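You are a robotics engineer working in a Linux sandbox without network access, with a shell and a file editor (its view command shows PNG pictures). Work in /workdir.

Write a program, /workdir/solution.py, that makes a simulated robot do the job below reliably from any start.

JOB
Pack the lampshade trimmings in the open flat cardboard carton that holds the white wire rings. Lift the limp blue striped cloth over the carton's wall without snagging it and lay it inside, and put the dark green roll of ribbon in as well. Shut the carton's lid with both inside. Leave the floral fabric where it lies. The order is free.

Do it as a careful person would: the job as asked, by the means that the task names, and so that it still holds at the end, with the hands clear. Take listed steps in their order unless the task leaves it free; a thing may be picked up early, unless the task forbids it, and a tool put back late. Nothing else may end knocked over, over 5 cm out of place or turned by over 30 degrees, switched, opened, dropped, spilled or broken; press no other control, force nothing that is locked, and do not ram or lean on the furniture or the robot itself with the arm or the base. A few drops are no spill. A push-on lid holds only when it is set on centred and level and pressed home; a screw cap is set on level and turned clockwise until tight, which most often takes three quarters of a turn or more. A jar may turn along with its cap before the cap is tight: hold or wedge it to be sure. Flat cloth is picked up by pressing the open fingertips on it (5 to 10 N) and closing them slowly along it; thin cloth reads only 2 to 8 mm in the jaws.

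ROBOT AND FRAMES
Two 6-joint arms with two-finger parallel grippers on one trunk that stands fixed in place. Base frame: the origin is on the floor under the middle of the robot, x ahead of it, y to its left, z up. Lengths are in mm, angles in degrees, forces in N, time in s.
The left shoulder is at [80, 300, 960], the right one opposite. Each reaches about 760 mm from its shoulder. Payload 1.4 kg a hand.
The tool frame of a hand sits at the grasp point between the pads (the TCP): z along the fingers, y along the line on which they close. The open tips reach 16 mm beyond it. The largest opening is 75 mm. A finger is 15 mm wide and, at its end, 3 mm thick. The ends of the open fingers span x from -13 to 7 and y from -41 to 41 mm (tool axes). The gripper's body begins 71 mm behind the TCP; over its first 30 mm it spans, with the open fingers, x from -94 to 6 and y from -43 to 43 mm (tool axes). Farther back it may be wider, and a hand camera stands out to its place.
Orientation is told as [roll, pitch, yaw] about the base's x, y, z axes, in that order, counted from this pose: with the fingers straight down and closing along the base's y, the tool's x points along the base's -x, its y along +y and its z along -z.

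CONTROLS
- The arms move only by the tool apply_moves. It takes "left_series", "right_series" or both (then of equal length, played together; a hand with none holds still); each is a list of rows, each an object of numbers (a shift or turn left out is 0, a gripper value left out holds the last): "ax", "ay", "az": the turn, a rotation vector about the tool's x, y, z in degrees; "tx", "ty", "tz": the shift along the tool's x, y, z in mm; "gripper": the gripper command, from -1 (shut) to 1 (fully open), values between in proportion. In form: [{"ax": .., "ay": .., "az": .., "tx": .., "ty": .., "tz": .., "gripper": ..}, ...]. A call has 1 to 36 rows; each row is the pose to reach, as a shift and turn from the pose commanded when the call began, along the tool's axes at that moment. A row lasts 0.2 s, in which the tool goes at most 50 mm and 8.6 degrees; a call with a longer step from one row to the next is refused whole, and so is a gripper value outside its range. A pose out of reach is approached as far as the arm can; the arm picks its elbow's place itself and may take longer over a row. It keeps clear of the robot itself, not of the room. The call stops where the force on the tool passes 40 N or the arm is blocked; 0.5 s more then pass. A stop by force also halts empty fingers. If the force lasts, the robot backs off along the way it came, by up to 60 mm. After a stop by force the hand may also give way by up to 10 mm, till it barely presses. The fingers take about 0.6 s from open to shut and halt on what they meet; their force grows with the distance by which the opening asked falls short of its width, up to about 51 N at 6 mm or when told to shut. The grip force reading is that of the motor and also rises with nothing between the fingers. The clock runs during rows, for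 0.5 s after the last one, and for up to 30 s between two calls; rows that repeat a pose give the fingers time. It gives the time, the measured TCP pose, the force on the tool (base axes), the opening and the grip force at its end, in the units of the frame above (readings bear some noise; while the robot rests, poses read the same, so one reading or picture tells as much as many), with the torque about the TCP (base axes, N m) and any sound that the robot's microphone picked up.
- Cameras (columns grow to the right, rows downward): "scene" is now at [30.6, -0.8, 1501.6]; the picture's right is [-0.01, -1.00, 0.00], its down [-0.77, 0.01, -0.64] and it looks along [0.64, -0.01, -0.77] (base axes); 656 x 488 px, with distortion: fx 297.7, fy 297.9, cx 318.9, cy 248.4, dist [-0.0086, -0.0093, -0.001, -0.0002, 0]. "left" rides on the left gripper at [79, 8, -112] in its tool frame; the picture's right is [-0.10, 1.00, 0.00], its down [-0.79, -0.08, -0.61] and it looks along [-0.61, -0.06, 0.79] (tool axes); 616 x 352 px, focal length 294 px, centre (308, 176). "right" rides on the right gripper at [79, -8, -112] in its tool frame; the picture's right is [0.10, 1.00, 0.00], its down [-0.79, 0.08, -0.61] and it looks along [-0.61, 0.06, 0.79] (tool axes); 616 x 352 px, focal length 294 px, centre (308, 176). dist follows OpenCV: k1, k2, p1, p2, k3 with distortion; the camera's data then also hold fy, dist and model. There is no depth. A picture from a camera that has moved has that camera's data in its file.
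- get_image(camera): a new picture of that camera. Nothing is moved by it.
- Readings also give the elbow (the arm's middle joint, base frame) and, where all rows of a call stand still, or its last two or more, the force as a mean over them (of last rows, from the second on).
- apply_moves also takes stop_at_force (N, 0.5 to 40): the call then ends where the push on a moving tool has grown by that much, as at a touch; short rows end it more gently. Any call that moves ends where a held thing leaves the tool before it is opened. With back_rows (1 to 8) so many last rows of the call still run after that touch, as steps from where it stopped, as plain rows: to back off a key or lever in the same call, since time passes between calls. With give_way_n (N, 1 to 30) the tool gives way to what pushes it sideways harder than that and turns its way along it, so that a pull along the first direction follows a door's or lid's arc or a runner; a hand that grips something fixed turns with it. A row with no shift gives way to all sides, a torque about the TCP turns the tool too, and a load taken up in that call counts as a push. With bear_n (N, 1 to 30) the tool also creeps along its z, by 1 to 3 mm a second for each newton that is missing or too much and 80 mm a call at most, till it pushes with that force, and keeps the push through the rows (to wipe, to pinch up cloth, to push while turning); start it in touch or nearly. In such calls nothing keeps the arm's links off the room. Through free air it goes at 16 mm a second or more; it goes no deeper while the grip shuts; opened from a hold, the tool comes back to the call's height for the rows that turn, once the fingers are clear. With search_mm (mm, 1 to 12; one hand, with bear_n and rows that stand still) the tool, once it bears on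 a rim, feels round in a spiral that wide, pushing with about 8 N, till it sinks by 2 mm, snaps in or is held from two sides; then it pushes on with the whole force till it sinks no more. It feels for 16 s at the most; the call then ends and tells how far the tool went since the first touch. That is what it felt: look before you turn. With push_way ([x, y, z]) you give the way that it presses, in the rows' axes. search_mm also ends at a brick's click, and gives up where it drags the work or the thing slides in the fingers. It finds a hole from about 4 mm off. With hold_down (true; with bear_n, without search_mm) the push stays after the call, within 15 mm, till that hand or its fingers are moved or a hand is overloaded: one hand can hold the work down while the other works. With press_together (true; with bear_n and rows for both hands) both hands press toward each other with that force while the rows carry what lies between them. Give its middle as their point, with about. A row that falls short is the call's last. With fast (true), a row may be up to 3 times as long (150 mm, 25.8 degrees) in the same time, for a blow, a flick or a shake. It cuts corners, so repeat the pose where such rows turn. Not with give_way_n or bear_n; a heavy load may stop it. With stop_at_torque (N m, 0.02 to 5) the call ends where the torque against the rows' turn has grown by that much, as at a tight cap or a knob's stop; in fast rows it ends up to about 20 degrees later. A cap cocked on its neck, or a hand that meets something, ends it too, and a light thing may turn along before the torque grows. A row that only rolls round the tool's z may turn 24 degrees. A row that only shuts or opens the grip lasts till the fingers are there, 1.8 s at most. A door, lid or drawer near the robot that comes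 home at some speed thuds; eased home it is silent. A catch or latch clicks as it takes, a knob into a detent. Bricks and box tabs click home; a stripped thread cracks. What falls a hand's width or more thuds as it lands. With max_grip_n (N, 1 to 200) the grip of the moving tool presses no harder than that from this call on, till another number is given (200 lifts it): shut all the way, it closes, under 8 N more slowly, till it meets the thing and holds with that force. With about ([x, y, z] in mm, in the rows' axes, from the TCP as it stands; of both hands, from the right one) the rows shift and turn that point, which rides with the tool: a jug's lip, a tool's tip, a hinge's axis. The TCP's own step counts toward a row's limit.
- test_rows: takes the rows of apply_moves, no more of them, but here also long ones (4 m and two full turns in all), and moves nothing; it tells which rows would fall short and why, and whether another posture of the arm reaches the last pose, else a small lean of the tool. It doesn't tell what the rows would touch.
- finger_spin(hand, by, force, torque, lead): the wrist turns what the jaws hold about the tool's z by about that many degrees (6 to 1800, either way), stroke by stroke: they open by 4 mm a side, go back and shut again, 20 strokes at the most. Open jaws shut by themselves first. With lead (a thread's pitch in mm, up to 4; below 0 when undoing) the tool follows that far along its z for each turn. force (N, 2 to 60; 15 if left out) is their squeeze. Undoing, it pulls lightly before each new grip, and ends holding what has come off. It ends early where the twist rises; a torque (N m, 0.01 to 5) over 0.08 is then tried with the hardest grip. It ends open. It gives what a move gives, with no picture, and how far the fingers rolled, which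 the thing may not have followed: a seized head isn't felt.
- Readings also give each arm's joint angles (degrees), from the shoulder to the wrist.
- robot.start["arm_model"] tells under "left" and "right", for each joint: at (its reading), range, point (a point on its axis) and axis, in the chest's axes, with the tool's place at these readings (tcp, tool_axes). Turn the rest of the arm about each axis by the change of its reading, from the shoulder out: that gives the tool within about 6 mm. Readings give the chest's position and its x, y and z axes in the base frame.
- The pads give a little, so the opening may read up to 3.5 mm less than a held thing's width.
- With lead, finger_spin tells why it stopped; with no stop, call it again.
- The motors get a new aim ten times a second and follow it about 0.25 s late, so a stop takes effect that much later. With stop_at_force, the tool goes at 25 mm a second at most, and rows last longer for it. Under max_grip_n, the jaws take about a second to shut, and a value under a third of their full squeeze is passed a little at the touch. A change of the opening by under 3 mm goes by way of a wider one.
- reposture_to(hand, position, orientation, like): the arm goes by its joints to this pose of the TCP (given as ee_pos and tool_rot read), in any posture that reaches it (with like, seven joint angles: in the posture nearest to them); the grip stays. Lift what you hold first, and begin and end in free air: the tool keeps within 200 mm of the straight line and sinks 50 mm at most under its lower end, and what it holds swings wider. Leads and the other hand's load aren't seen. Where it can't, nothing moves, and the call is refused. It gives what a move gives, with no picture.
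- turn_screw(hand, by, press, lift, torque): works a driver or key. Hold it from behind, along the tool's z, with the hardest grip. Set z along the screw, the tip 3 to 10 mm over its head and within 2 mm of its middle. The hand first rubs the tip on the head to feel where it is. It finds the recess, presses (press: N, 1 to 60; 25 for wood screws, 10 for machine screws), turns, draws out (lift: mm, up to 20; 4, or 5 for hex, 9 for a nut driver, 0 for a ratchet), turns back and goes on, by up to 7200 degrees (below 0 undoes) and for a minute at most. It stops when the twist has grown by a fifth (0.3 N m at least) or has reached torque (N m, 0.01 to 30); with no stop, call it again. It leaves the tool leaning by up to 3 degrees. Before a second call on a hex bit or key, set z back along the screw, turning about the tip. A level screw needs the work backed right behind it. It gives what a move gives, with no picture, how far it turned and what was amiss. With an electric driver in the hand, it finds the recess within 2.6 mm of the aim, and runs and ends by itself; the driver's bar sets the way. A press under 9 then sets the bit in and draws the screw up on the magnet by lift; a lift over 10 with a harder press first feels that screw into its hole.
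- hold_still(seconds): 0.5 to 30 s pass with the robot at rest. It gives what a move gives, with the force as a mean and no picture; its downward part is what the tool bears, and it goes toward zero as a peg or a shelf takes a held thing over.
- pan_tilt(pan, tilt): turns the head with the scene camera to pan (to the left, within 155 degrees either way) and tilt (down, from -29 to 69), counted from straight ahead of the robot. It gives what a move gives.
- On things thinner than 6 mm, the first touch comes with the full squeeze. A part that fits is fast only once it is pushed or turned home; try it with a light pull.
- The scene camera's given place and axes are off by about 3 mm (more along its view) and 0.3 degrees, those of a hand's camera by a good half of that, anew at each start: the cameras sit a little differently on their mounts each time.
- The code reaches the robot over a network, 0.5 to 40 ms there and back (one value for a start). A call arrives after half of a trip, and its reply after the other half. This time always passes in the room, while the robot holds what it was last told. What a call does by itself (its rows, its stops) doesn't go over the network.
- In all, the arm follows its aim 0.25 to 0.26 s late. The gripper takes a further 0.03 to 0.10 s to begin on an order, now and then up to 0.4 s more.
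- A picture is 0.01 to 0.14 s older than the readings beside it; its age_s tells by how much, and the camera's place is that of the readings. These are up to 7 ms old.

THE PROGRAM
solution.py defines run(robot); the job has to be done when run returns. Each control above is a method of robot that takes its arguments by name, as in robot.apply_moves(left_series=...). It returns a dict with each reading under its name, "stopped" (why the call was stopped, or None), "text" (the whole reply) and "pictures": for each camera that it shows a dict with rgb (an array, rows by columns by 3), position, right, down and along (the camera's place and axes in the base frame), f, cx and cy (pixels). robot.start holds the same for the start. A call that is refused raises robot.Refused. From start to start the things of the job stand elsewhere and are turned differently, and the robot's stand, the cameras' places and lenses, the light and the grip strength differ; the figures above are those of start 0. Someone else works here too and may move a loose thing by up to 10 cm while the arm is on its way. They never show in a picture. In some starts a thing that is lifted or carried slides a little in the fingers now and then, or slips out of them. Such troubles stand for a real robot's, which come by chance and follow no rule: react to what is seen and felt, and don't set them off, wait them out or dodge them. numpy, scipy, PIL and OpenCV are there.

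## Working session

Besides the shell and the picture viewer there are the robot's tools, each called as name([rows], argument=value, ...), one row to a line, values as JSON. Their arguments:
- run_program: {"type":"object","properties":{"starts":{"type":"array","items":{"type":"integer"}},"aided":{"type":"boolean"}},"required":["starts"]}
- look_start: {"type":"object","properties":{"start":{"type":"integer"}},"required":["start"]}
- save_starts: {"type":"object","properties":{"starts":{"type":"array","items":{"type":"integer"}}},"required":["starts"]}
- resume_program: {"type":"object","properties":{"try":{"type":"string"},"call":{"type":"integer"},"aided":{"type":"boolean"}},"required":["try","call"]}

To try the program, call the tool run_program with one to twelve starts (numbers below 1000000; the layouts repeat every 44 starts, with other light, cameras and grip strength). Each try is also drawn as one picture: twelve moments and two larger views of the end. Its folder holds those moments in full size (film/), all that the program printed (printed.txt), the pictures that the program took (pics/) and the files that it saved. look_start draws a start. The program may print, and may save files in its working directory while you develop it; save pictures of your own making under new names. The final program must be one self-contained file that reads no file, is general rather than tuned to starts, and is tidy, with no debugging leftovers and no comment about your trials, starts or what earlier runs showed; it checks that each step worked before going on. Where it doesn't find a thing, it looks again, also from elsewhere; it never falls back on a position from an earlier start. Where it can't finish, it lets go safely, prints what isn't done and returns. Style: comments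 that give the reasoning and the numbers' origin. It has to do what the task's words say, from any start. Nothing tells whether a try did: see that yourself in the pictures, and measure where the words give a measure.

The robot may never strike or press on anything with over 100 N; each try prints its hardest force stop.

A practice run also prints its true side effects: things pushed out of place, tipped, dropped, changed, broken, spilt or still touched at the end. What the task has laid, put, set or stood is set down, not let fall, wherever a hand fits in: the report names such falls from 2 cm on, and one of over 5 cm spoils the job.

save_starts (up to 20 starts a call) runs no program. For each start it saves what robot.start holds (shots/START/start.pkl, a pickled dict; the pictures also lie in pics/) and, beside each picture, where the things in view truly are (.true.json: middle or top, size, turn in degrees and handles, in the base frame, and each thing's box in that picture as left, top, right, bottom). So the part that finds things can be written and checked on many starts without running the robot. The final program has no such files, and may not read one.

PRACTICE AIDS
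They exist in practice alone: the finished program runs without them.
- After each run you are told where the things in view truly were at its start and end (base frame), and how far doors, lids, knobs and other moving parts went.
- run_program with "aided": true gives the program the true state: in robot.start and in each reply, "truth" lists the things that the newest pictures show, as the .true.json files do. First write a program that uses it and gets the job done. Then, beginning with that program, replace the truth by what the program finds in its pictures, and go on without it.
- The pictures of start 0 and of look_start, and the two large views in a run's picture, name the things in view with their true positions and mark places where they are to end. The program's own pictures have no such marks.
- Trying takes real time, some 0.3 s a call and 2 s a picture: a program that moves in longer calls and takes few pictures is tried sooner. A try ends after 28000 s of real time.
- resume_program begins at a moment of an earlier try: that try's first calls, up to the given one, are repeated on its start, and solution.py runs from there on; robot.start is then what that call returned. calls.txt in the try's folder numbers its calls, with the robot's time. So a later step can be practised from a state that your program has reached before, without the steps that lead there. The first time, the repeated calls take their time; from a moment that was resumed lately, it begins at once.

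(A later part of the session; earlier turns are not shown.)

```bash
cd /workdir && cat src/c_see.py
```

```text
# ---------------------------------------------------------------- seeing

class View:
    """A picture with its camera; `free` marks the pixels that the robot itself does not cover."""

    def __init__(self, picture):
        self.rgb = np.asarray(picture["rgb"], np.float32)
        self.eye = np.asarray(picture["position"], float)
        self.axes = np.array([picture["right"], picture["down"], picture["along"]], float)
        self.focal = np.array([picture["f"], picture.get("fy", picture["f"])])
        self.centre = np.array([picture["cx"], picture["cy"]])
        self.dist = picture.get("dist", np.zeros(5))
        self.free = np.ones(self.rgb.shape[:2], np.float32)

    def cover(self, corners):
        """Mark a convex part of the robot, unless it is beside or behind the camera."""
        if (unit(corners - self.eye) @ self.axes[2] > 0.2).all():
            outline = cv2.convexHull(self.project(corners).round().astype(np.int32))
            cv2.fillConvexPoly(self.free, outline, 0)

    def cover_sphere(self, centre, radius):
        sight = unit(centre - self.eye)
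        side = unit(np.cross(sight, self.axes[1]))
        self.cover(centre + circle(radius, 12) @ [side, np.cross(sight, side)])

    def project(self, points):
        local = (points - self.eye) @ self.axes.T
        x, y = np.moveaxis(local[..., :2] / np.maximum(local[..., 2:], 1), -1, 0)
        k1, k2, p1, p2, k3 = self.dist
        r2 = np.minimum(x * x + y * y, 3)    # beyond the picture's corners the polynomial folds back
        gain = 1 + r2 * (k1 + r2 * (k2 + r2 * k3))
        bent = np.stack([x * gain + 2 * p1 * x * y + p2 * (r2 + 2 * x * x),
                         y * gain + 2 * p2 * x * y + p1 * (r2 + 2 * y * y)], -1)
        return self.centre + self.focal * bent

    def on_level(self, points, z):
        """Where the lines of sight through points cross the height z."""
        return self.eye + (points - self.eye) * (z - self.eye[2]) / (points[..., 2:] - self.eye[2])

    def sample(self, places):
        """The log colours at a sheet of places, and which of them are seen.

        In log colours, differences between channels are hues that hold in light and in shade; the
        12 added keeps the grain of dark pixels from counting as colour.
        """
        pixels = self.project(places).astype(np.float32)
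        colours = np.log(cv2.remap(self.rgb, pixels, None, cv2.INTER_LINEAR) + 12)
        return colours, cv2.remap(self.free, pixels, None, cv2.INTER_LINEAR) > 0.99

    def from_above(self, middle, reach, step):
        """The level square round `middle` as seen from above: places, log colours and where seen."""
        ticks = np.arange(-reach, reach + step / 2, step)
        places = middle + vectors(ticks[:, None], ticks, 0)
        return places, *self.sample(places)


def circle(radius, count):
    a = np.arange(count) * 2 * np.pi / count
    return radius * np.stack([np.cos(a), np.sin(a)], -1)


def blur(image, sigma):
    return cv2.GaussianBlur(image.astype(np.float32), (0, 0), sigma)


def shifted(image, offset):
    """What an image shows `offset` (rows, columns) away from each pixel."""
    move = np.float32([[1, 0, -offset[1]], [0, 1, -offset[0]]])
    return cv2.warpAffine(image.astype(np.float32), move, image.shape[1::-1], borderMode=cv2.BORDER_REPLICATE)


def morph(mask, operation, radius):
    disc = cv2.getStructuringElement(cv2.MORPH_ELLIPSE, (2 * radius + 1,) * 2)
    return cv2.morphologyEx(mask.astype(np.uint8), operation, disc) > 0


def without_cast(colours, seen):
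    """Log colours in which the grey mat is grey, whatever the camera and the light.

    In red and in blue the mat falls short of green by 0.06 and 0.11, give or take 0.1. The floral
    fabric is nearly as grey but a little redder, hence the shares off the median.
    """
    red, green, blue = np.moveaxis(blur(colours, 1), -1, 0)
    grey = seen & (np.abs(red - green + 0.06) < 0.14) & (np.abs(blue - green + 0.11) < 0.12) & (green > 4.4)
    if grey.sum() < 200:
        return colours + [0.06, 0, 0.11]
    return colours - [np.percentile((red - green)[grey], 40), 0, np.percentile((blue - green)[grey], 60)]


def is_tablecloth(red, blue):
    """Blue exceeds red by over 1.4 on it, by 0.6 on the roll and by 0.4 on the cloth's stripes."""
    return blue - red > 1.05


def is_mat(red, green, blue):
    """Shade from the lamp leaves the bluer daylight, which adds up to 0.15."""
    return (np.abs(blue - red - 0.05) < 0.13) & (np.abs(blue - green) < 0.07) & (green > 4.2)


def find_table(view):
    """The table's sides as outward directions, and how far its cloth is seen to go in each."""
    places, colours, seen = view.from_above(vectors(550, 100, TABLE_Z), 700, 4)
    red, green, blue = np.moveaxis(blur(without_cast(colours, seen), 1), -1, 0)
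    tablecloth = morph(seen & is_tablecloth(red, blue), cv2.MORPH_OPEN, 2)
    mat = morph(seen & is_mat(red, green, blue), cv2.MORPH_OPEN, 3)
    border = places[morph(mat, cv2.MORPH_GRADIENT, 1) & morph(tablecloth, cv2.MORPH_DILATE, 6)]
    if len(border) < 50:
        return None

    # The mat lies square on the table. Seen along its sides, its border piles up in a few bins.
    def piling(yaw):
        bins = ((border @ turn(2, yaw))[:, :2] / 6 + 1000).astype(int)
        return sum((np.bincount(b) ** 2).sum() for b in bins.T)

    sides = turn(2, max(range(90), key=piling) + np.arange(0, 360, 90))[..., 0]
    return sides, np.percentile(places[tablecloth] @ sides.T, 99.8, axis=0)


def find_sill(view, outward, distance):
    """The sill beyond a side of the table, or None: the first long step from dark wall to white."""
    onward = np.cross(UP, outward) * np.sign(-outward[1])
    places = ((distance + np.arange(-50, 100, 2))[:, None, None] * outward
              + np.arange(-300, 700, 5)[:, None] * onward + SILL_Z * UP)
    colours, seen = view.sample(places)
    rises = (colours[8:, :, 2] - colours[:-8, :, 2]) * (seen[8:] & seen[:-8])    # about 0.5 at the sill
    steps = morph(rises > 0.25, cv2.MORPH_OPEN, 2)
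    long = np.flatnonzero(steps.sum(1) > 16)
    if not len(long):
        return None
    row = long[0] + (rises * steps)[long[0]:long[0] + 8].sum(1).argmax()
    return Sill(places[row + 4][steps[row]][-1], outward, onward)


EDGE_BINS = 16


def edge_maps(view, sigma):
    """For each direction in the picture: how clearly (0 to 1) an edge or a line runs that way."""
    colours = blur(np.log(view.rgb + 12), 0.7)
    gx, gy = (cv2.Scharr(colours, -1, *d, scale=1 / 32) for d in ((1, 0), (0, 1)))
    xx, xy, yy = (blur(dot(a, b), 1.0) for a, b in ((gx, gx), (gx, gy), (gy, gy)))
    maps = []
    for c, s in circle(1, 2 * EDGE_BINS)[:EDGE_BINS]:
        along = np.sqrt(np.abs(c * c * xx + 2 * c * s * xy + s * s * yy))
        across = np.sqrt(np.abs(s * s * xx - 2 * c * s * xy + c * c * yy))
        clear = np.maximum(across - 1.5 * along, 0)
        # Saturating lets the faint rim count nearly as much as the bright window. Patterned
        # surfaces reach up to 0.25 by chance; what the robot hides counts neither way.
        maps.append(blur((clear / (clear + 0.03) - 0.25) * view.free, sigma))
    return np.array(maps)


def carton_edges(lid, spacing):
    """Points along the carton's edges in its own axes, and the bit of edge each one stands for."""
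    corners = np.array([[-1, 1], [-1, -1], [1, -1], [1, 1]]) * [HALF_X, HALF_Y]
    rim, base = vectors(*corners.T, RIM_Z), vectors(*corners.T, TABLE_Z)
    top = on_lid(np.array([-HALF_X, HALF_X]), LID_LENGTH, lid)
    edges = [(rim[0], top[0]), (top[0], top[1]), (top[1], rim[3])] if lid > 10 else []
    for i in range(4):
        edges += [(rim[i - 1], rim[i]), (base[i - 1], base[i]), (base[i], rim[i])]
    points, bits = [], []
    for a, b in edges:
        n = round(np.linalg.norm(b - a) / spacing)
        points += [a + (k + 0.5) / n * (b - a) for k in range(n)]
        bits += [(b - a) / n] * n
    return np.array(points), np.array(bits)


def hidden_by_carton(points, eye, lid):
    """Whether a wall or the lid stands between points and the eye (all in the carton's axes)."""
    def through(p, e, axis, level, low, high):
        with np.errstate(divide="ignore", invalid="ignore"):
            share = (level - p[..., axis]) / (e[..., axis] - p[..., axis])
            hit = (share > 0.004) & (share < 1)    # a face does not hide its own edges
            for k in {0, 1, 2} - {axis}:
                at = p[..., k] + share * (e[..., k] - p[..., k])
                hit &= (at > low[k]) & (at < high[k])
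        return hit

    hinge, tilt = vectors(0, HALF_Y, RIM_Z), turn(0, -lid)
    hidden = through((points - hinge) @ tilt, (eye - hinge) @ tilt, 2, 0, (-HALF_X, -LID_LENGTH), (HALF_X, 0))
    for axis, level in ((0, -HALF_X), (0, HALF_X), (1, -HALF_Y), (1, HALF_Y)):
        hidden |= through(points, eye, axis, level, (-HALF_X, -HALF_Y, TABLE_Z), (HALF_X, HALF_Y, RIM_Z))
    return hidden


def look_up(view, image, points, poses):
    """An image's values at points of the carton for each pose (x, y, yaw); 0 beyond its borders."""
    pixels = view.project(points @ turn(2, -poses[:, 2]) + vectors(poses[:, :1], poses[:, 1:2], 0))
    within = np.clip(pixels, 0, np.array(image.shape[::-1]) - 1)
    column, row = np.moveaxis(within.round().astype(int), -1, 0)
    return image[row, column] * (within == pixels).all(-1), pixels, row, column


def edge_support(view, maps, poses, lid, spacing):
    """For each pose of the carton: the edge evidence along its outline, and the pixels in view."""
    points, bits = carton_edges(lid, spacing)
    free, pixels, row, column = look_up(view, view.free, points, poses)
    run = look_up(view, view.free, points + bits, poses)[1] - pixels
    direction = np.round(np.arctan2(run[..., 1], run[..., 0]) / np.pi * EDGE_BINS).astype(int) % EDGE_BINS
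    eyes = (view.eye - vectors(poses[:, :1], poses[:, 1:2], 0)) @ turn(2, poses[:, 2])
    length = np.linalg.norm(run, axis=-1) * free * ~hidden_by_carton(points, eyes, lid)
    return dot(maps[direction, row, column], length), length.sum(1)


def carton_faces(lid):
    """Points spread over the carton's box and lid, in its own axes."""
    return np.vstack([grid((-100, 100), (-110, 110), (TABLE_Z + 15, RIM_Z)),
                      on_lid(*grid((-100, 0, 100), (80, 160, 245)).T, lid)])


def fit_carton(view, poses, lid, last=None):
    """The carton that fits best near one of the poses and near that lid angle, or None.

    In full view the outline is some 900 pixels long, with a mean evidence of about 0.4. The mat has
    straight edges too, so a fit loses all its worth where half of it shows mat or tablecloth. To
    count as moved from where it was `last` seen, the carton has to fit a fifth better elsewhere.
    """
    wide, sharp = edge_maps(view, 2.5), edge_maps(view, 0.8)
    red, green, blue = np.moveaxis(blur(without_cast(np.log(view.rgb + 12), view.free > 0), 1.5), -1, 0)
    not_card = blur((is_tablecloth(red, blue) | is_mat(red, green, blue)) * view.free, 3)

    def rate(maps, poses, angle, spacing):
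        evidence, length = edge_support(view, maps, poses, angle, spacing)
        foreign = look_up(view, not_card, carton_faces(angle), poses)[0].mean(1)
        if last:
            evidence = evidence * np.where(last.is_near(poses), 1, 0.83)
        return np.maximum(evidence, 0) * (1 - 2 * foreign) - 0.5 * abs(angle - lid), length

    rough = np.concatenate([rate(wide, part, lid, 35)[0] for part in np.array_split(poses, len(poses) // 2000 + 1)])
    nudges, fits = grid(*[(0, -2, -1, 1, 2)] * 3), []
    for _ in range(6):
        pose, angle = poses[rough.argmax()], lid
        rough[(np.abs(poses - pose) < [35, 35, 12]).all(-1)] = -np.inf
        for maps, step in ((wide, 4), (wide, 0), (sharp, 2), (sharp, 1), (sharp, 1)):
            # 0.4 degrees move a wall's end by 1 mm. The round without a step tries all lid angles.
            trials = pose + (nudges * step * [1, 1, 0.4] if step else nudges[:1])
            angles = angle + step * np.array([0, -0.5, 0.5]) if step else np.arange(0, 121, 2.5)
            rating = np.array([rate(maps, trials, a, 12) for a in angles])
            i, j = np.unravel_index(rating[:, 0].argmax(), rating[:, 0].shape)
            pose, angle = trials[j], angles[i]
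        fits.append((*rating[i, :, j], Carton(*pose, angle)))
    evidence, length, carton = max(fits, key=lambda fit: fit[0])
    return carton if length > 350 and evidence > 0.2 * length else None


def carton_places(table):
    """Poses (x, y, yaw) to try. The carton may hide the table's end, and so lie beyond what is seen."""
    sides, distances = table
    poses = grid(np.arange(PLATE_X + HALF_X, 900, 16), range(-500, 500, 16), range(0, 360, 6))
    return poses[(poses[:, :2] @ sides[:, :2].T < distances + 120).all(1)]


def find_roll(view, middle, reach, step=2.0, least=0.4):
    """The middle of the roll's top face near `middle`, on that level, or None.

    All the way round it shows a dark hole, a white core and dark green ribbon. Each of these signs
    is scaled so that the roll reaches 0.5 or more in any light, while the tablecloth's flowers and
    leaves and the iron's dial stay under 0.35 in one of them.
    """
    places, colours, seen = view.from_above(middle, reach, step)
    colours = without_cast(colours, seen)
    sharp, smooth = blur(colours, 1 / step), blur(colours, 2.5 / step) * seen[..., None]
    likeness = []
    for ray in circle(1 / step, 16):
        core_red, core_green, core_blue = np.moveaxis(shifted(sharp, (CORE_RADIUS - 1.5) * ray), -1, 0)
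        red, green, blue = np.moveaxis(shifted(smooth, (CORE_RADIUS + ROLL_RADIUS) / 2 * ray), -1, 0)
        likeness.append(np.minimum.reduce([2 * (core_blue - smooth[..., 2]), 1 + core_red - core_green,
                                           core_red - red, 2 * (green - red), 1.5 + 10 * (green - blue)]))
    likeness = np.sort(likeness, 0)[4] * seen    # a quarter of it may be hidden
    return places[np.unravel_index(likeness.argmax(), seen.shape)] if likeness.max() > least else None


def fit_core(view, top):
    """From close by: the exact middle of the roll's top, whose distance the core's size gives.

    The hand is up to 15 mm lower than it reads, which would shift a slanting sight by 25 mm.
    """
    shifts = grid(np.arange(-3, 3.1, 0.5), np.arange(-3, 3.1, 0.5), range(-44, 45, 2))
    tops = top + shifts * [1, 1, 0] + shifts[:, 2:] * unit(top - view.eye)
    (core, _), (ribbon, seen) = (view.sample(tops[:, None] + vectors(*circle(CORE_RADIUS + off, 32).T, 0))
                                 for off in (-0.8, 0.8))
    return tops[dot((core - ribbon)[..., 0], seen).argmax()]


def find_cloth(view, middle, reach):
    """The places near `middle`, on that level, that the striped cloth covers, or None.

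    Light thrown back by the card turns its blue to grey, so it is told by its pattern: light lines
    some 21 mm apart, each between two bands that are darker by 0.3 and bluer by 0.25. Blur and
    folds leave a quarter of these contrasts. Nearly black pixels have no hue to go by.
    """
    places, colours, seen = view.from_above(middle, reach, 2)
    colours, seen = blur(without_cast(colours, seen), 0.6), morph(seen, cv2.MORPH_ERODE, 3)
    lines = repeated = np.zeros_like(seen)
    for along in circle(1, 16)[:8]:
        across = np.array([-along[1], along[0]])
        line, found = np.mean([shifted(colours, k * along) for k in np.linspace(-3, 3, 5)], 0), seen
        for band in (shifted(line, 4.5 * across), shifted(line, -4.5 * across)):
            (red, green, blue), (r, g, b) = np.moveaxis([band, line - band], -1, 1)
            found = (found & (g > 0.08) & (r - b > 0.05) & (b > 0.3 * g) & (b < g + 0.02) & (green > 3.8)
                     & (blue - red > 0.08) & (blue - green > -0.05) & ~is_tablecloth(red, blue))
        wide = morph(found, cv2.MORPH_DILATE, 2)
        lines = lines | found
        repeated = repeated | found & (sum(shifted(wide, k * across) for k in (-12, -9, 9, 12)) > 0)
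    patches = morph(morph(morph(lines, cv2.MORPH_CLOSE, 8), cv2.MORPH_OPEN, 3), cv2.MORPH_DILATE, 3)
    _, labels = cv2.connectedComponents(patches.astype(np.uint8))
    weights = np.bincount(labels.ravel(), (repeated & patches).ravel())
    # The cloth has 150 such pixels or more, other things have under 50.
    return places[labels == weights.argmax()] if weights.max() > 70 else None


def judge_cloth(view, carton, places):
    """From find_cloth's places: where to pinch the cloth, and whether all of it is in the carton.

    Whatever is inside is seen through the rim, so its lines of sight cross the rim's height within
    the walls (known to 8 mm). A pinch near the middle keeps the hang short; the fingers need 50 mm
    beside a wall.
    """
    if places is None:
        return None, False
    middle = places.mean(0)
    inside = (np.percentile(carton.depth_inside(view.on_level(places, RIM_Z)), 2) > -8
              and carton.depth_inside(middle) > 35)
    costs = np.linalg.norm(places - middle, axis=1) + 5 * np.maximum(50 - np.abs(carton.depth_inside(places)), 0)
    return places[costs.argmin()], inside


def find_hang(view, grip):
    """How far the cloth seems to hang below the grip. Folds toward the camera add up to 70 mm."""
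    places = find_cloth(view, grip - 80 * UP, 220)
    if places is None:
        return 0.0
    ahead, sights = (grip - view.eye) * [1, 1, 0], places - view.eye
    return grip[2] - view.eye[2] - (sights[:, 2] * (ahead @ ahead) / (sights @ ahead)).min()


def find_bare_mat(view, beside):
    """Places near `beside`, 35 mm apart, where the mat is bare for 60 mm all round."""
    places, colours, seen = view.from_above(vectors(*beside[:2], MAT_Z), 300, 5)
    red, green, blue = np.moveaxis(blur(without_cast(colours, seen), 1), -1, 0)
    mat = seen & is_mat(red, green, blue)
    room = 5 * cv2.distanceTransform(np.pad(mat, 1).astype(np.uint8), cv2.DIST_L2, 5)[1:-1, 1:-1]
    spots = []
    while room.max() >= 60:
        spots.append(places[np.unravel_index(room.argmax(), room.shape)])
        room[np.linalg.norm(places - spots[-1], axis=-1) < 35] = 0
    return np.array(spots).reshape(-1, 3)
```

```bash
cd /workdir && cat src/e_move.py src/f_job.py
```

```text
# ---------------------------------------------------------------- moving

class Trouble(Exception):
    """A step did not work. The robot withdraws, looks again and begins it anew."""


class Arm:
    """One arm. Rows count from the pose last commanded, so that pose (`aim`) is kept here."""

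    def __init__(self, robot, hand):
        self.robot, self.hand = robot, hand
        self.read(robot.start)
        self.reset_aim(sure=True)
        self.stroke = None    # the one that the hand is in, and has to leave the way it came
        self.clicked = False

    def read(self, reply):
        self.position = np.array(reply[f"{self.hand}_ee_pos"], float)
        rotation = Rotation.from_euler("xyz", reply[f"{self.hand}_tool_rot"], degrees=True)
        self.axes = rotation.as_matrix() @ FINGERS_DOWN
        self.joints = np.delete(np.array(reply[f"{self.hand}_joint angles"], float), 2)
        self.opening = reply[f"{self.hand}_width"]

    def reset_aim(self, sure):
        """Take the pose read for the one commanded. In free air they differ by 4 mm, in touch by 10."""
        self.aim, self.aim_axes, self.aim_is_sure = self.position, self.axes, sure

    def play(self, poses):
        """One row for each (position, axes, opening or None), at most 36 to a call."""
        for first in range(0, len(poses), 36):
            rows = []
            for position, axes, opening in poses[first:first + 36]:
                shift = (position - self.aim) @ self.aim_axes
                spin = Rotation.from_matrix(self.aim_axes.T @ axes).as_rotvec(degrees=True)
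                rows.append(dict(zip(("tx", "ty", "tz", "ax", "ay", "az"), map(float, (*shift, *spin)))))
                if opening is not None:
                    rows[-1]["gripper"] = float(2 * opening / FULL_OPENING - 1)
            reply = self.robot.apply_moves(**{f"{self.hand}_series": rows})
            self.read(reply)
            self.clicked |= "click" in reply["text"]
            self.aim, self.aim_axes = position, axes
            if reply["stopped"]:
                self.reset_aim(sure=False)    # a stop commands the pose reached
                raise Trouble(reply["stopped"])

    def follow(self, positions, axes, pace=40.0, opening=None):
        """Along poses at up to `pace` mm a row, easing in and out so that a load does not swing.

        A degree counts as 5.2 mm, which keeps a row's turn under its limit of 8.6 degrees.
        """
        positions = np.vstack([self.aim, positions])
        turns = Rotation.from_matrix([self.aim_axes, *axes])
        steps = np.maximum(np.linalg.norm(np.diff(positions, axis=0), axis=1),
                           5.2 * np.degrees((turns[:-1].inv() * turns[1:]).magnitude()))
        gone = np.append(0, np.cumsum(steps + 1e-6))
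        count = int(np.ceil(gone[-1] / pace))
        speeds = np.ones(1) if count == 1 else np.array([0.5, *np.ones(count - 1), 0.5])
        marks = np.minimum(np.cumsum(speeds) / speeds.sum(), 1) * gone[-1]
        places = np.column_stack([np.interp(marks, gone, c) for c in positions.T])
        self.play([(*pose, opening) for pose in zip(places, Slerp(gone, turns)(marks).as_matrix())])

    def shift(self, by, pace=20.0, opening=None):
        self.follow([self.aim + by], [self.aim_axes], pace, opening)

    def withdraw(self):
        """Back along the stroke to its beginning in free air."""
        if self.stroke is not None:
            positions, axes = self.stroke.positions, self.stroke.axes
            behind = max(np.linalg.norm(positions - self.position, axis=1).argmin() - 1, 0)
            self.follow(positions[behind::-1], axes[behind::-1], 22)
            self.stroke = None

    def set_opening(self, *openings):
        self.play([(self.aim, self.aim_axes, opening) for opening in openings])

    def settle_at(self, target, tolerance):
        """Friction leaves the soft arm some mm off its aim: aim off by as much the other way."""
        for _ in range(3):
            error = target - self.position
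            if np.abs(error * [1, 1, 0.4]).max() < tolerance:
                break
            self.shift(error)

    def lower_to_touch(self, lowest, step=5.0):
        """Down in steps till the hand stalls twice running, or has fallen three steps behind.

        The force reading is swamped by friction, but the arm is a spring of about 0.3 to 0.8 N a mm,
        so a step that it does not follow presses with a few newtons only.
        """
        stalls, start = 0, self.position[2] - self.aim[2]
        while self.position[2] > lowest and stalls < 2 and self.position[2] - self.aim[2] < start + 3 * step:
            before = self.position[2]
            self.shift(-step * UP)
            stalls = stalls + 1 if before - self.position[2] < 0.45 * step else 0


# ---------------------------------------------------------------- the job

HEAD_POSES = ((0, 54), (-20, 48), (15, 62))     # pan and tilt; the first shows all that the hands reach
WORK_MIDDLE, WORK_REACH = (450, 0), 450         # middle and half width of all that the hands reach
HIDING_PLACES = ((0, 0), (0, 240), (-230, 0), (230, 0), (0, -240))    # in and round the carton, in its axes
ROUNDS = 10                                     # of looking and acting, for each step


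class Job:
    """Each step looks first and tells whether it is done; if not, it acts and is called again."""

    def __init__(self, robot):
        self.robot = robot
        self.arms = {hand: Arm(robot, hand) for hand in SIDE}
        self.head_poses = cycle(HEAD_POSES)
        self.head_place = np.array(robot.start["pictures"]["scene"]["position"], float)
        self.room = self.sill = None
        self.hiding_places = cycle(HIDING_PLACES)
        self.expected = {}       # where each thing was last seen or let go
        self.missed_at = None    # where a hand's camera last missed a thing
        self.roll_place = None   # once it has been seen in the carton
        self.held = None         # the thing and the stroke that picked it
        self.draws = self.presses = 0

    # Looking

    def head_view(self):
        view = View(self.robot.get_image(camera="scene")["pictures"]["scene"])
        view.cover(grid((-60, PLATE_X), (-PLATE_Y, PLATE_Y), (PLATE_Z,)))
        for arm in self.arms.values():
            for centre, radius in zip(*arm_spheres(arm.hand, arm.joints, arm.opening)):
                view.cover_sphere(centre, radius + 6)
        return view

    def hand_view(self, arm):
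        view = View(self.robot.get_image(camera=arm.hand)["pictures"][arm.hand])
        finger = np.vstack([grid((-15, 9), (-2, 5), (TIP + 2,)), grid((-94, 8), (-2, 38), (-71,))])
        finger += [0, arm.opening / 2, 0]
        for part in (finger, finger * [1, -1, 1], grid((-96, 8), (-60, 60), (-68, -100))):
            view.cover(arm.position + part @ arm.axes.T)
        return view

    def turn_head(self):
        pan, tilt = next(self.head_poses)
        self.robot.pan_tilt(pan=pan, tilt=tilt)

    def survey(self):
        """Find the carton. The table stands in a corner, so its far sides stand for the walls."""
        self.turn_head()
        view = self.head_view()
        table = find_table(view)
        carton = table and fit_carton(view, carton_places(table), LID_OPEN)
        if not carton:
            raise Trouble("the carton is not in sight")
        corners, walls = carton.to_base(grid((-HALF_X, HALF_X), (-HALF_Y, HALF_Y), (0,))), []
        for side, distance in zip(*table):
            if side[0] < 0.3:
                continue
            if sill := find_sill(view, side, distance):
                self.sill = sill
            walls.append((side, sill.corner @ side if sill else max(distance + 20, (corners @ side).max() + 10)))
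        self.room = Room(carton, tuple(walls))
        return True

    def see_carton_again(self):
        """The carton within 120 mm of where it was, or None if an arm hides over half of it."""
        view, last, shifts = self.head_view(), self.room.carton, range(-120, 121, 15)
        pose = np.array([[last.x, last.y, last.yaw]])
        if look_up(view, view.free, carton_faces(last.lid), pose)[0].mean() < 0.5:
            return None
        return fit_carton(view, pose + grid(shifts, shifts, range(-36, 37, 6)), last.lid - self.room.sweep, last)

    def update_carton(self):
        carton = self.see_carton_again()
        if not carton:
            self.turn_head()
            raise Trouble("the carton is no longer in sight")
        self.room = Room(carton, self.room.walls)

    def carton_has_moved(self):
        """A glance while an arm is on its way, since someone may shift the carton meanwhile."""
        seen = self.see_carton_again()
        if not seen or self.room.carton.is_near([seen.x, seen.y, seen.yaw]):
            return False
        self.room = Room(seen, self.room.walls)
        return True

    def hand_views(self, place):
        """Views of a place from each hand, taken as they are needed."""
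        for look in sorted((plan_look(self.room, hand, place) for hand in SIDE), key=lambda s: s.cost):
            if look.cost < UNSAFE:
                arm = self.enter(look)
                view = self.hand_view(arm)
                self.park(arm)
                yield view

    def spot(self, thing, view):
        """Where to grip a thing, on the surface under it, and whether all of it is in the carton."""
        carton = self.room.carton
        if thing is ROLL:
            place = find_roll(view, vectors(*WORK_MIDDLE, MAT_Z + ROLL_HEIGHT), WORK_REACH)
            inside = place is not None and carton.depth_inside(place) > ROLL_RADIUS / 2
        else:
            place, inside = judge_cloth(view, carton, find_cloth(view, vectors(*WORK_MIDDLE, CLOTH_Z), WORK_REACH))
        if place is None:
            return None
        self.expected[thing] = vectors(*place[:2], FLOOR_Z if carton.depth_inside(place) > 0 else MAT_Z)
        return self.expected[thing], inside

    def locate(self, thing):
        """Spot a thing from the head or, where the carton hides it, from a hand."""
        carton, found = self.room.carton, self.spot(thing, self.head_view())
        if found and (thing is ROLL or share_hidden(carton, found[0], self.head_place) < 0.3):
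            return found
        place = self.expected.pop(thing, None)
        for view in self.hand_views(carton.to_base([*next(self.hiding_places), MAT_Z]) if place is None else place):
            if better := self.spot(thing, view):
                return better
        if not found:
            self.turn_head()
            raise Trouble(f"the {thing.name} is not in sight")
        return found

    def confirm(self, thing, seen):
        """A thing that the hand's camera misses has probably been moved, so the head looks again.

        If the head then finds it in the same place, the head is believed.
        """
        place = self.expected[thing]
        if not seen and (self.missed_at is None or np.linalg.norm(place - self.missed_at) > 15):
            self.missed_at = place
            raise Trouble(f"the {thing.name} is no longer where it was")

    # Getting about

    def draw_back(self):
        """All the things stand ahead, so straight back is the one way that is free unseen."""
        for arm in self.arms.values():
            if not self.is_parked(arm):
                position, axes = tool_pose(arm.hand, PARKED[arm.hand])
                arm.set_opening(0)
                arm.follow([vectors(240, arm.position[1], 935), position], [arm.axes, axes])
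        return True

    def travel(self, arm, goal, opening=None):
        arm.withdraw()
        load = self.held[0].load if self.held else ()
        start = joints(arm.hand, arm.aim, arm.aim_axes)[0]
        way = plan_route(self.room, arm.hand, start, goal, max(arm.opening, opening or 0), load)
        if way is None:
            raise Trouble(f"the {arm.hand} arm finds no free way")
        arm.follow(*tool_pose(arm.hand, way), 30 if load else 42, opening)

    def enter(self, stroke, opening=None):
        """Bring a stroke's arm to where it begins."""
        if stroke.cost >= UNSAFE:
            raise Trouble("no hand has room or reach for it")
        arm = self.arms[stroke.hand]
        self.travel(arm, stroke.entry(), opening)
        arm.stroke = stroke
        return arm

    def is_parked(self, arm):
        return np.linalg.norm(arm.aim - tool_pose(arm.hand, PARKED[arm.hand])[0]) < 1

    def park(self, arm):
        if not self.is_parked(arm):
            self.travel(arm, PARKED[arm.hand], 0)
        if not arm.aim_is_sure:
            arm.reset_aim(sure=True)
            self.park(arm)

    # Picking up and putting down

    def grip_roll(self, arm):
        """The open jaws leave 6 mm on either side of the roll, so the hand's camera aims them."""
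        top = expected = arm.stroke.positions[-1] + (ROLL_HEIGHT - TIP) * UP
        for _ in range(4):
            seen = find_roll(view := self.hand_view(arm), top, 100, step=1, least=0.12)    # no look-alikes so near
            top = top if seen is None else fit_core(view, seen)
            self.confirm(ROLL, seen is not None and np.linalg.norm((top - expected)[:2]) < 30)
            miss = (top - arm.position) * [1, 1, 0]
            if abs(miss @ arm.axes[:, 1]) < 1.5 and np.linalg.norm(miss) < 5:
                break
            arm.settle_at(top + (TIP + 12) * UP, 1.2)
        arm.lower_to_touch(TABLE_Z + TIP - 8)
        if arm.position[2] > top[2] + TIP - ROLL_HEIGHT / 2:
            raise Trouble("a finger has come down on the roll")
        arm.shift(10 * UP)    # only unloads the fingertips, so that they slide when they shut
        arm.set_opening(0)

    def grip_cloth(self, arm):
        """Press the open fingertips on the cloth's middle and shut them slowly along it."""
        way = arm.stroke
        pinch = vectors(*arm.position[:2], CLOTH_Z)
        places = find_cloth(self.hand_view(arm), pinch, 130)
        # Pinched at its edge, the cloth would hang too low: it has to reach out on all sides.
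        self.confirm(CLOTH, places is not None and ((places - pinch)[:, :2] @ circle(1, 16).T).max(0).min() > 12)
        arm.follow(way.positions[3:], way.axes[3:], 18)
        arm.lower_to_touch(TABLE_Z + TIP - 8)
        try:
            arm.set_opening(55, 35, 15, 0)
        except Trouble:    # a fold that springs from the jaws stops the call, but more are gathered
            arm.set_opening(0)

    def check_grip(self, arm, thing):
        if not thing.width[0] < arm.opening < thing.width[1]:
            raise Trouble(f"the {thing.name} is not in the {arm.hand} hand")

    def pick_up(self, thing, pick):
        arm = self.enter(Stroke(pick.hand, *approach(pick.positions, pick.axes), pick.cost), FULL_OPENING)
        arm.follow(arm.stroke.positions[:3], arm.stroke.axes[:3], 25)
        (self.grip_roll if thing is ROLL else self.grip_cloth)(arm)
        arm.stroke, self.held = pick, (thing, pick)
        self.check_grip(arm, thing)
        width = arm.opening
        arm.withdraw()
        self.check_grip(arm, thing)
        # The pads settle by about 1 mm. The jaws close more where the roll slides toward their tips.
        if thing is ROLL and arm.opening < width - 2.5:
            raise Trouble("the roll is sliding out of the fingers")
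        if thing is CLOTH and find_hang(self.head_view(), arm.position) > 200:
            raise Trouble("the cloth hangs too low to clear the wall")

    def set_down(self, arm, thing):
        """Down the arm's stroke till the thing rests, and open."""
        way = arm.stroke
        if thing is ROLL:
            arm.follow(way.positions[1:] + 10 * UP, way.axes[1:], 18)
            arm.lower_to_touch(TABLE_Z + TIP - 8)
            arm.shift(10 * UP)
        else:
            arm.follow(way.positions, way.axes, 18)
        if arm.position[2] > way.positions[-1, 2] + 40:
            raise Trouble(f"the {thing.name} has met something on its way down")
        self.release(arm)

    def release(self, arm):
        (thing, _), self.held = self.held, None
        self.expected[thing] = vectors(*arm.position[:2], MAT_Z)
        arm.set_opening(thing.release)

    def plan_put_after(self, thing, pick):
        return plan_put(self.room, pick.hand, thing, pick.axes[-1][2], self.roll_place)

    def choose_strokes(self, thing, place):
        """The best stroke to pick a thing up and the one to put it down.

        Where only one hand reaches the thing and the lid is in its way, that hand lays it on a bare
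        spot of the mat for the other one.
        """
        picks = [plan_pick(self.room, hand, thing, place, lean) for hand in SIDE for lean in thing.leans]
        pairs = [(pick, self.plan_put_after(thing, pick)) for pick in picks if pick.cost < UNSAFE]
        ways = [(pick.cost + put.cost, pick, put) for pick, put in pairs if put.cost < UNSAFE]
        if pairs and all(cost > AWKWARD for cost, _, _ in ways):
            pick = min(picks, key=lambda stroke: stroke.cost)
            spots = find_bare_mat(self.head_view(), place)
            for spot in spots[np.linalg.norm(spots - foot(other(pick.hand)), axis=1).argsort()[:8]]:
                lay = plan_pick(self.room, pick.hand, thing, spot, lean=np.degrees(np.arccos(-pick.axes[-1][2, 2])))
                take = plan_pick(self.room, other(pick.hand), thing, spot)
                if max(lay.cost, take.cost) < UNSAFE and (put := self.plan_put_after(thing, take)).cost < UNSAFE:
                    ways.append((pick.cost + lay.cost + take.cost + put.cost + AWKWARD / 2, pick, lay))
        if not ways:
            raise Trouble(f"no hand can bring the {thing.name} to the carton")
        return min(ways, key=lambda way: way[0])[1:]

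    def pack(self, thing):
        self.update_carton()
        place, inside = self.locate(thing)
        if inside:
            if thing is ROLL:
                self.roll_place = place
            return True
        pick, put = self.choose_strokes(thing, place)
        self.pick_up(thing, pick)
        arm = self.enter(self.plan_put_after(thing, pick) if self.carton_has_moved() else put)
        if self.carton_has_moved():
            self.enter(self.plan_put_after(thing, pick))
        self.check_grip(arm, thing)
        self.set_down(arm, thing)
        self.park(arm)
        return False

    # The lid

    def clear_sill(self):
        """If the lid would catch on the window sill, draw the carton a little way onto the table.

        Hand and wall may be 15 mm off, and the carton must not end 50 mm out of place, so a draw
        is short; each further one reaches 5 mm farther, as the one before has fallen short.
        """
        self.update_carton()
        clearance = self.sill.clearance(self.room.carton) if self.sill else np.inf
        if clearance > 5 or self.draws == 5:
            return True
        stroke, idle = min((plan_draw(self.room, hand, -self.sill.outward) for hand in SIDE),
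                           key=lambda plan: plan[0].cost)
        pull = -self.sill.outward * (idle + min(13 - clearance, 20) + 5 * self.draws)
        self.draws += 1
        arm = self.enter(stroke, 0)
        arm.follow(stroke.positions, stroke.axes, 18)
        arm.shift(pull, 8)
        arm.shift(-pull)
        self.park(arm)
        return False

    def shut_lid(self):
        """First over the top from behind, then home from above: one attitude cannot do both."""
        self.update_carton()
        lid = self.room.carton.lid
        # The tab holds the lid 4 degrees ajar until it clicks in, which the head cannot tell apart.
        if lid < 10 and (any(arm.clicked for arm in self.arms.values()) or self.presses >= 3):
            return True
        end = 40 if lid > 60 else 0
        push = min((plan_lid_push(self.room, hand, end) for hand in SIDE), key=lambda stroke: stroke.cost)
        arm = self.enter(push, 0)
        if self.carton_has_moved():
            raise Trouble("the carton has been moved")
        self.room = replace(self.room, sweep=lid - end)
        arm.follow(push.positions, push.axes, 16)
        if end == 0:
            arm.lower_to_touch(RIM_Z - 15)
            self.presses += 1
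        self.park(arm)
        return False

    # When a step fails

    def recover(self):
        """Put what is held back where it came from, and park the arms."""
        if self.held:
            thing, pick = self.held
            arm = self.arms[pick.hand]
            if arm.opening > thing.width[0]:
                self.set_down(self.enter(pick), thing)
            else:
                self.release(arm)
        if self.room:
            for arm in self.arms.values():
                self.park(arm)

    def carry_out(self, step):
        for _ in range(ROUNDS):
            try:
                self.recover()
                if step():
                    return True
            except (Trouble, self.robot.Refused) as trouble:
                print(f"Trying again: {trouble}")
        return False

    def let_go(self):
        """End with empty hands: if the way back is barred, set the load down right where it is."""
        with suppress(Trouble, self.robot.Refused):
            self.recover()
        if self.held:
            arm = self.arms[self.held[1].hand]
            with suppress(Trouble, self.robot.Refused):
                arm.lower_to_touch(TABLE_Z + TIP)
                self.release(arm)
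                arm.shift(80 * UP)


def run(robot):
    job = Job(robot)
    steps = [("draw the arms back", job.draw_back),
             ("find the carton", job.survey),
             ("put the ribbon roll in", lambda: job.pack(ROLL)),
             ("lay the striped cloth in", lambda: job.pack(CLOTH)),
             ("make room for the lid", job.clear_sill),
             ("shut the lid", job.shut_lid)]
    for number, (_, step) in enumerate(steps):
        if not job.carry_out(step):
            job.let_go()
            print("Not done: " + ", ".join(name for name, _ in steps[number:]))
            return
    print("The roll and the cloth are in the carton, and its lid is shut.")
```

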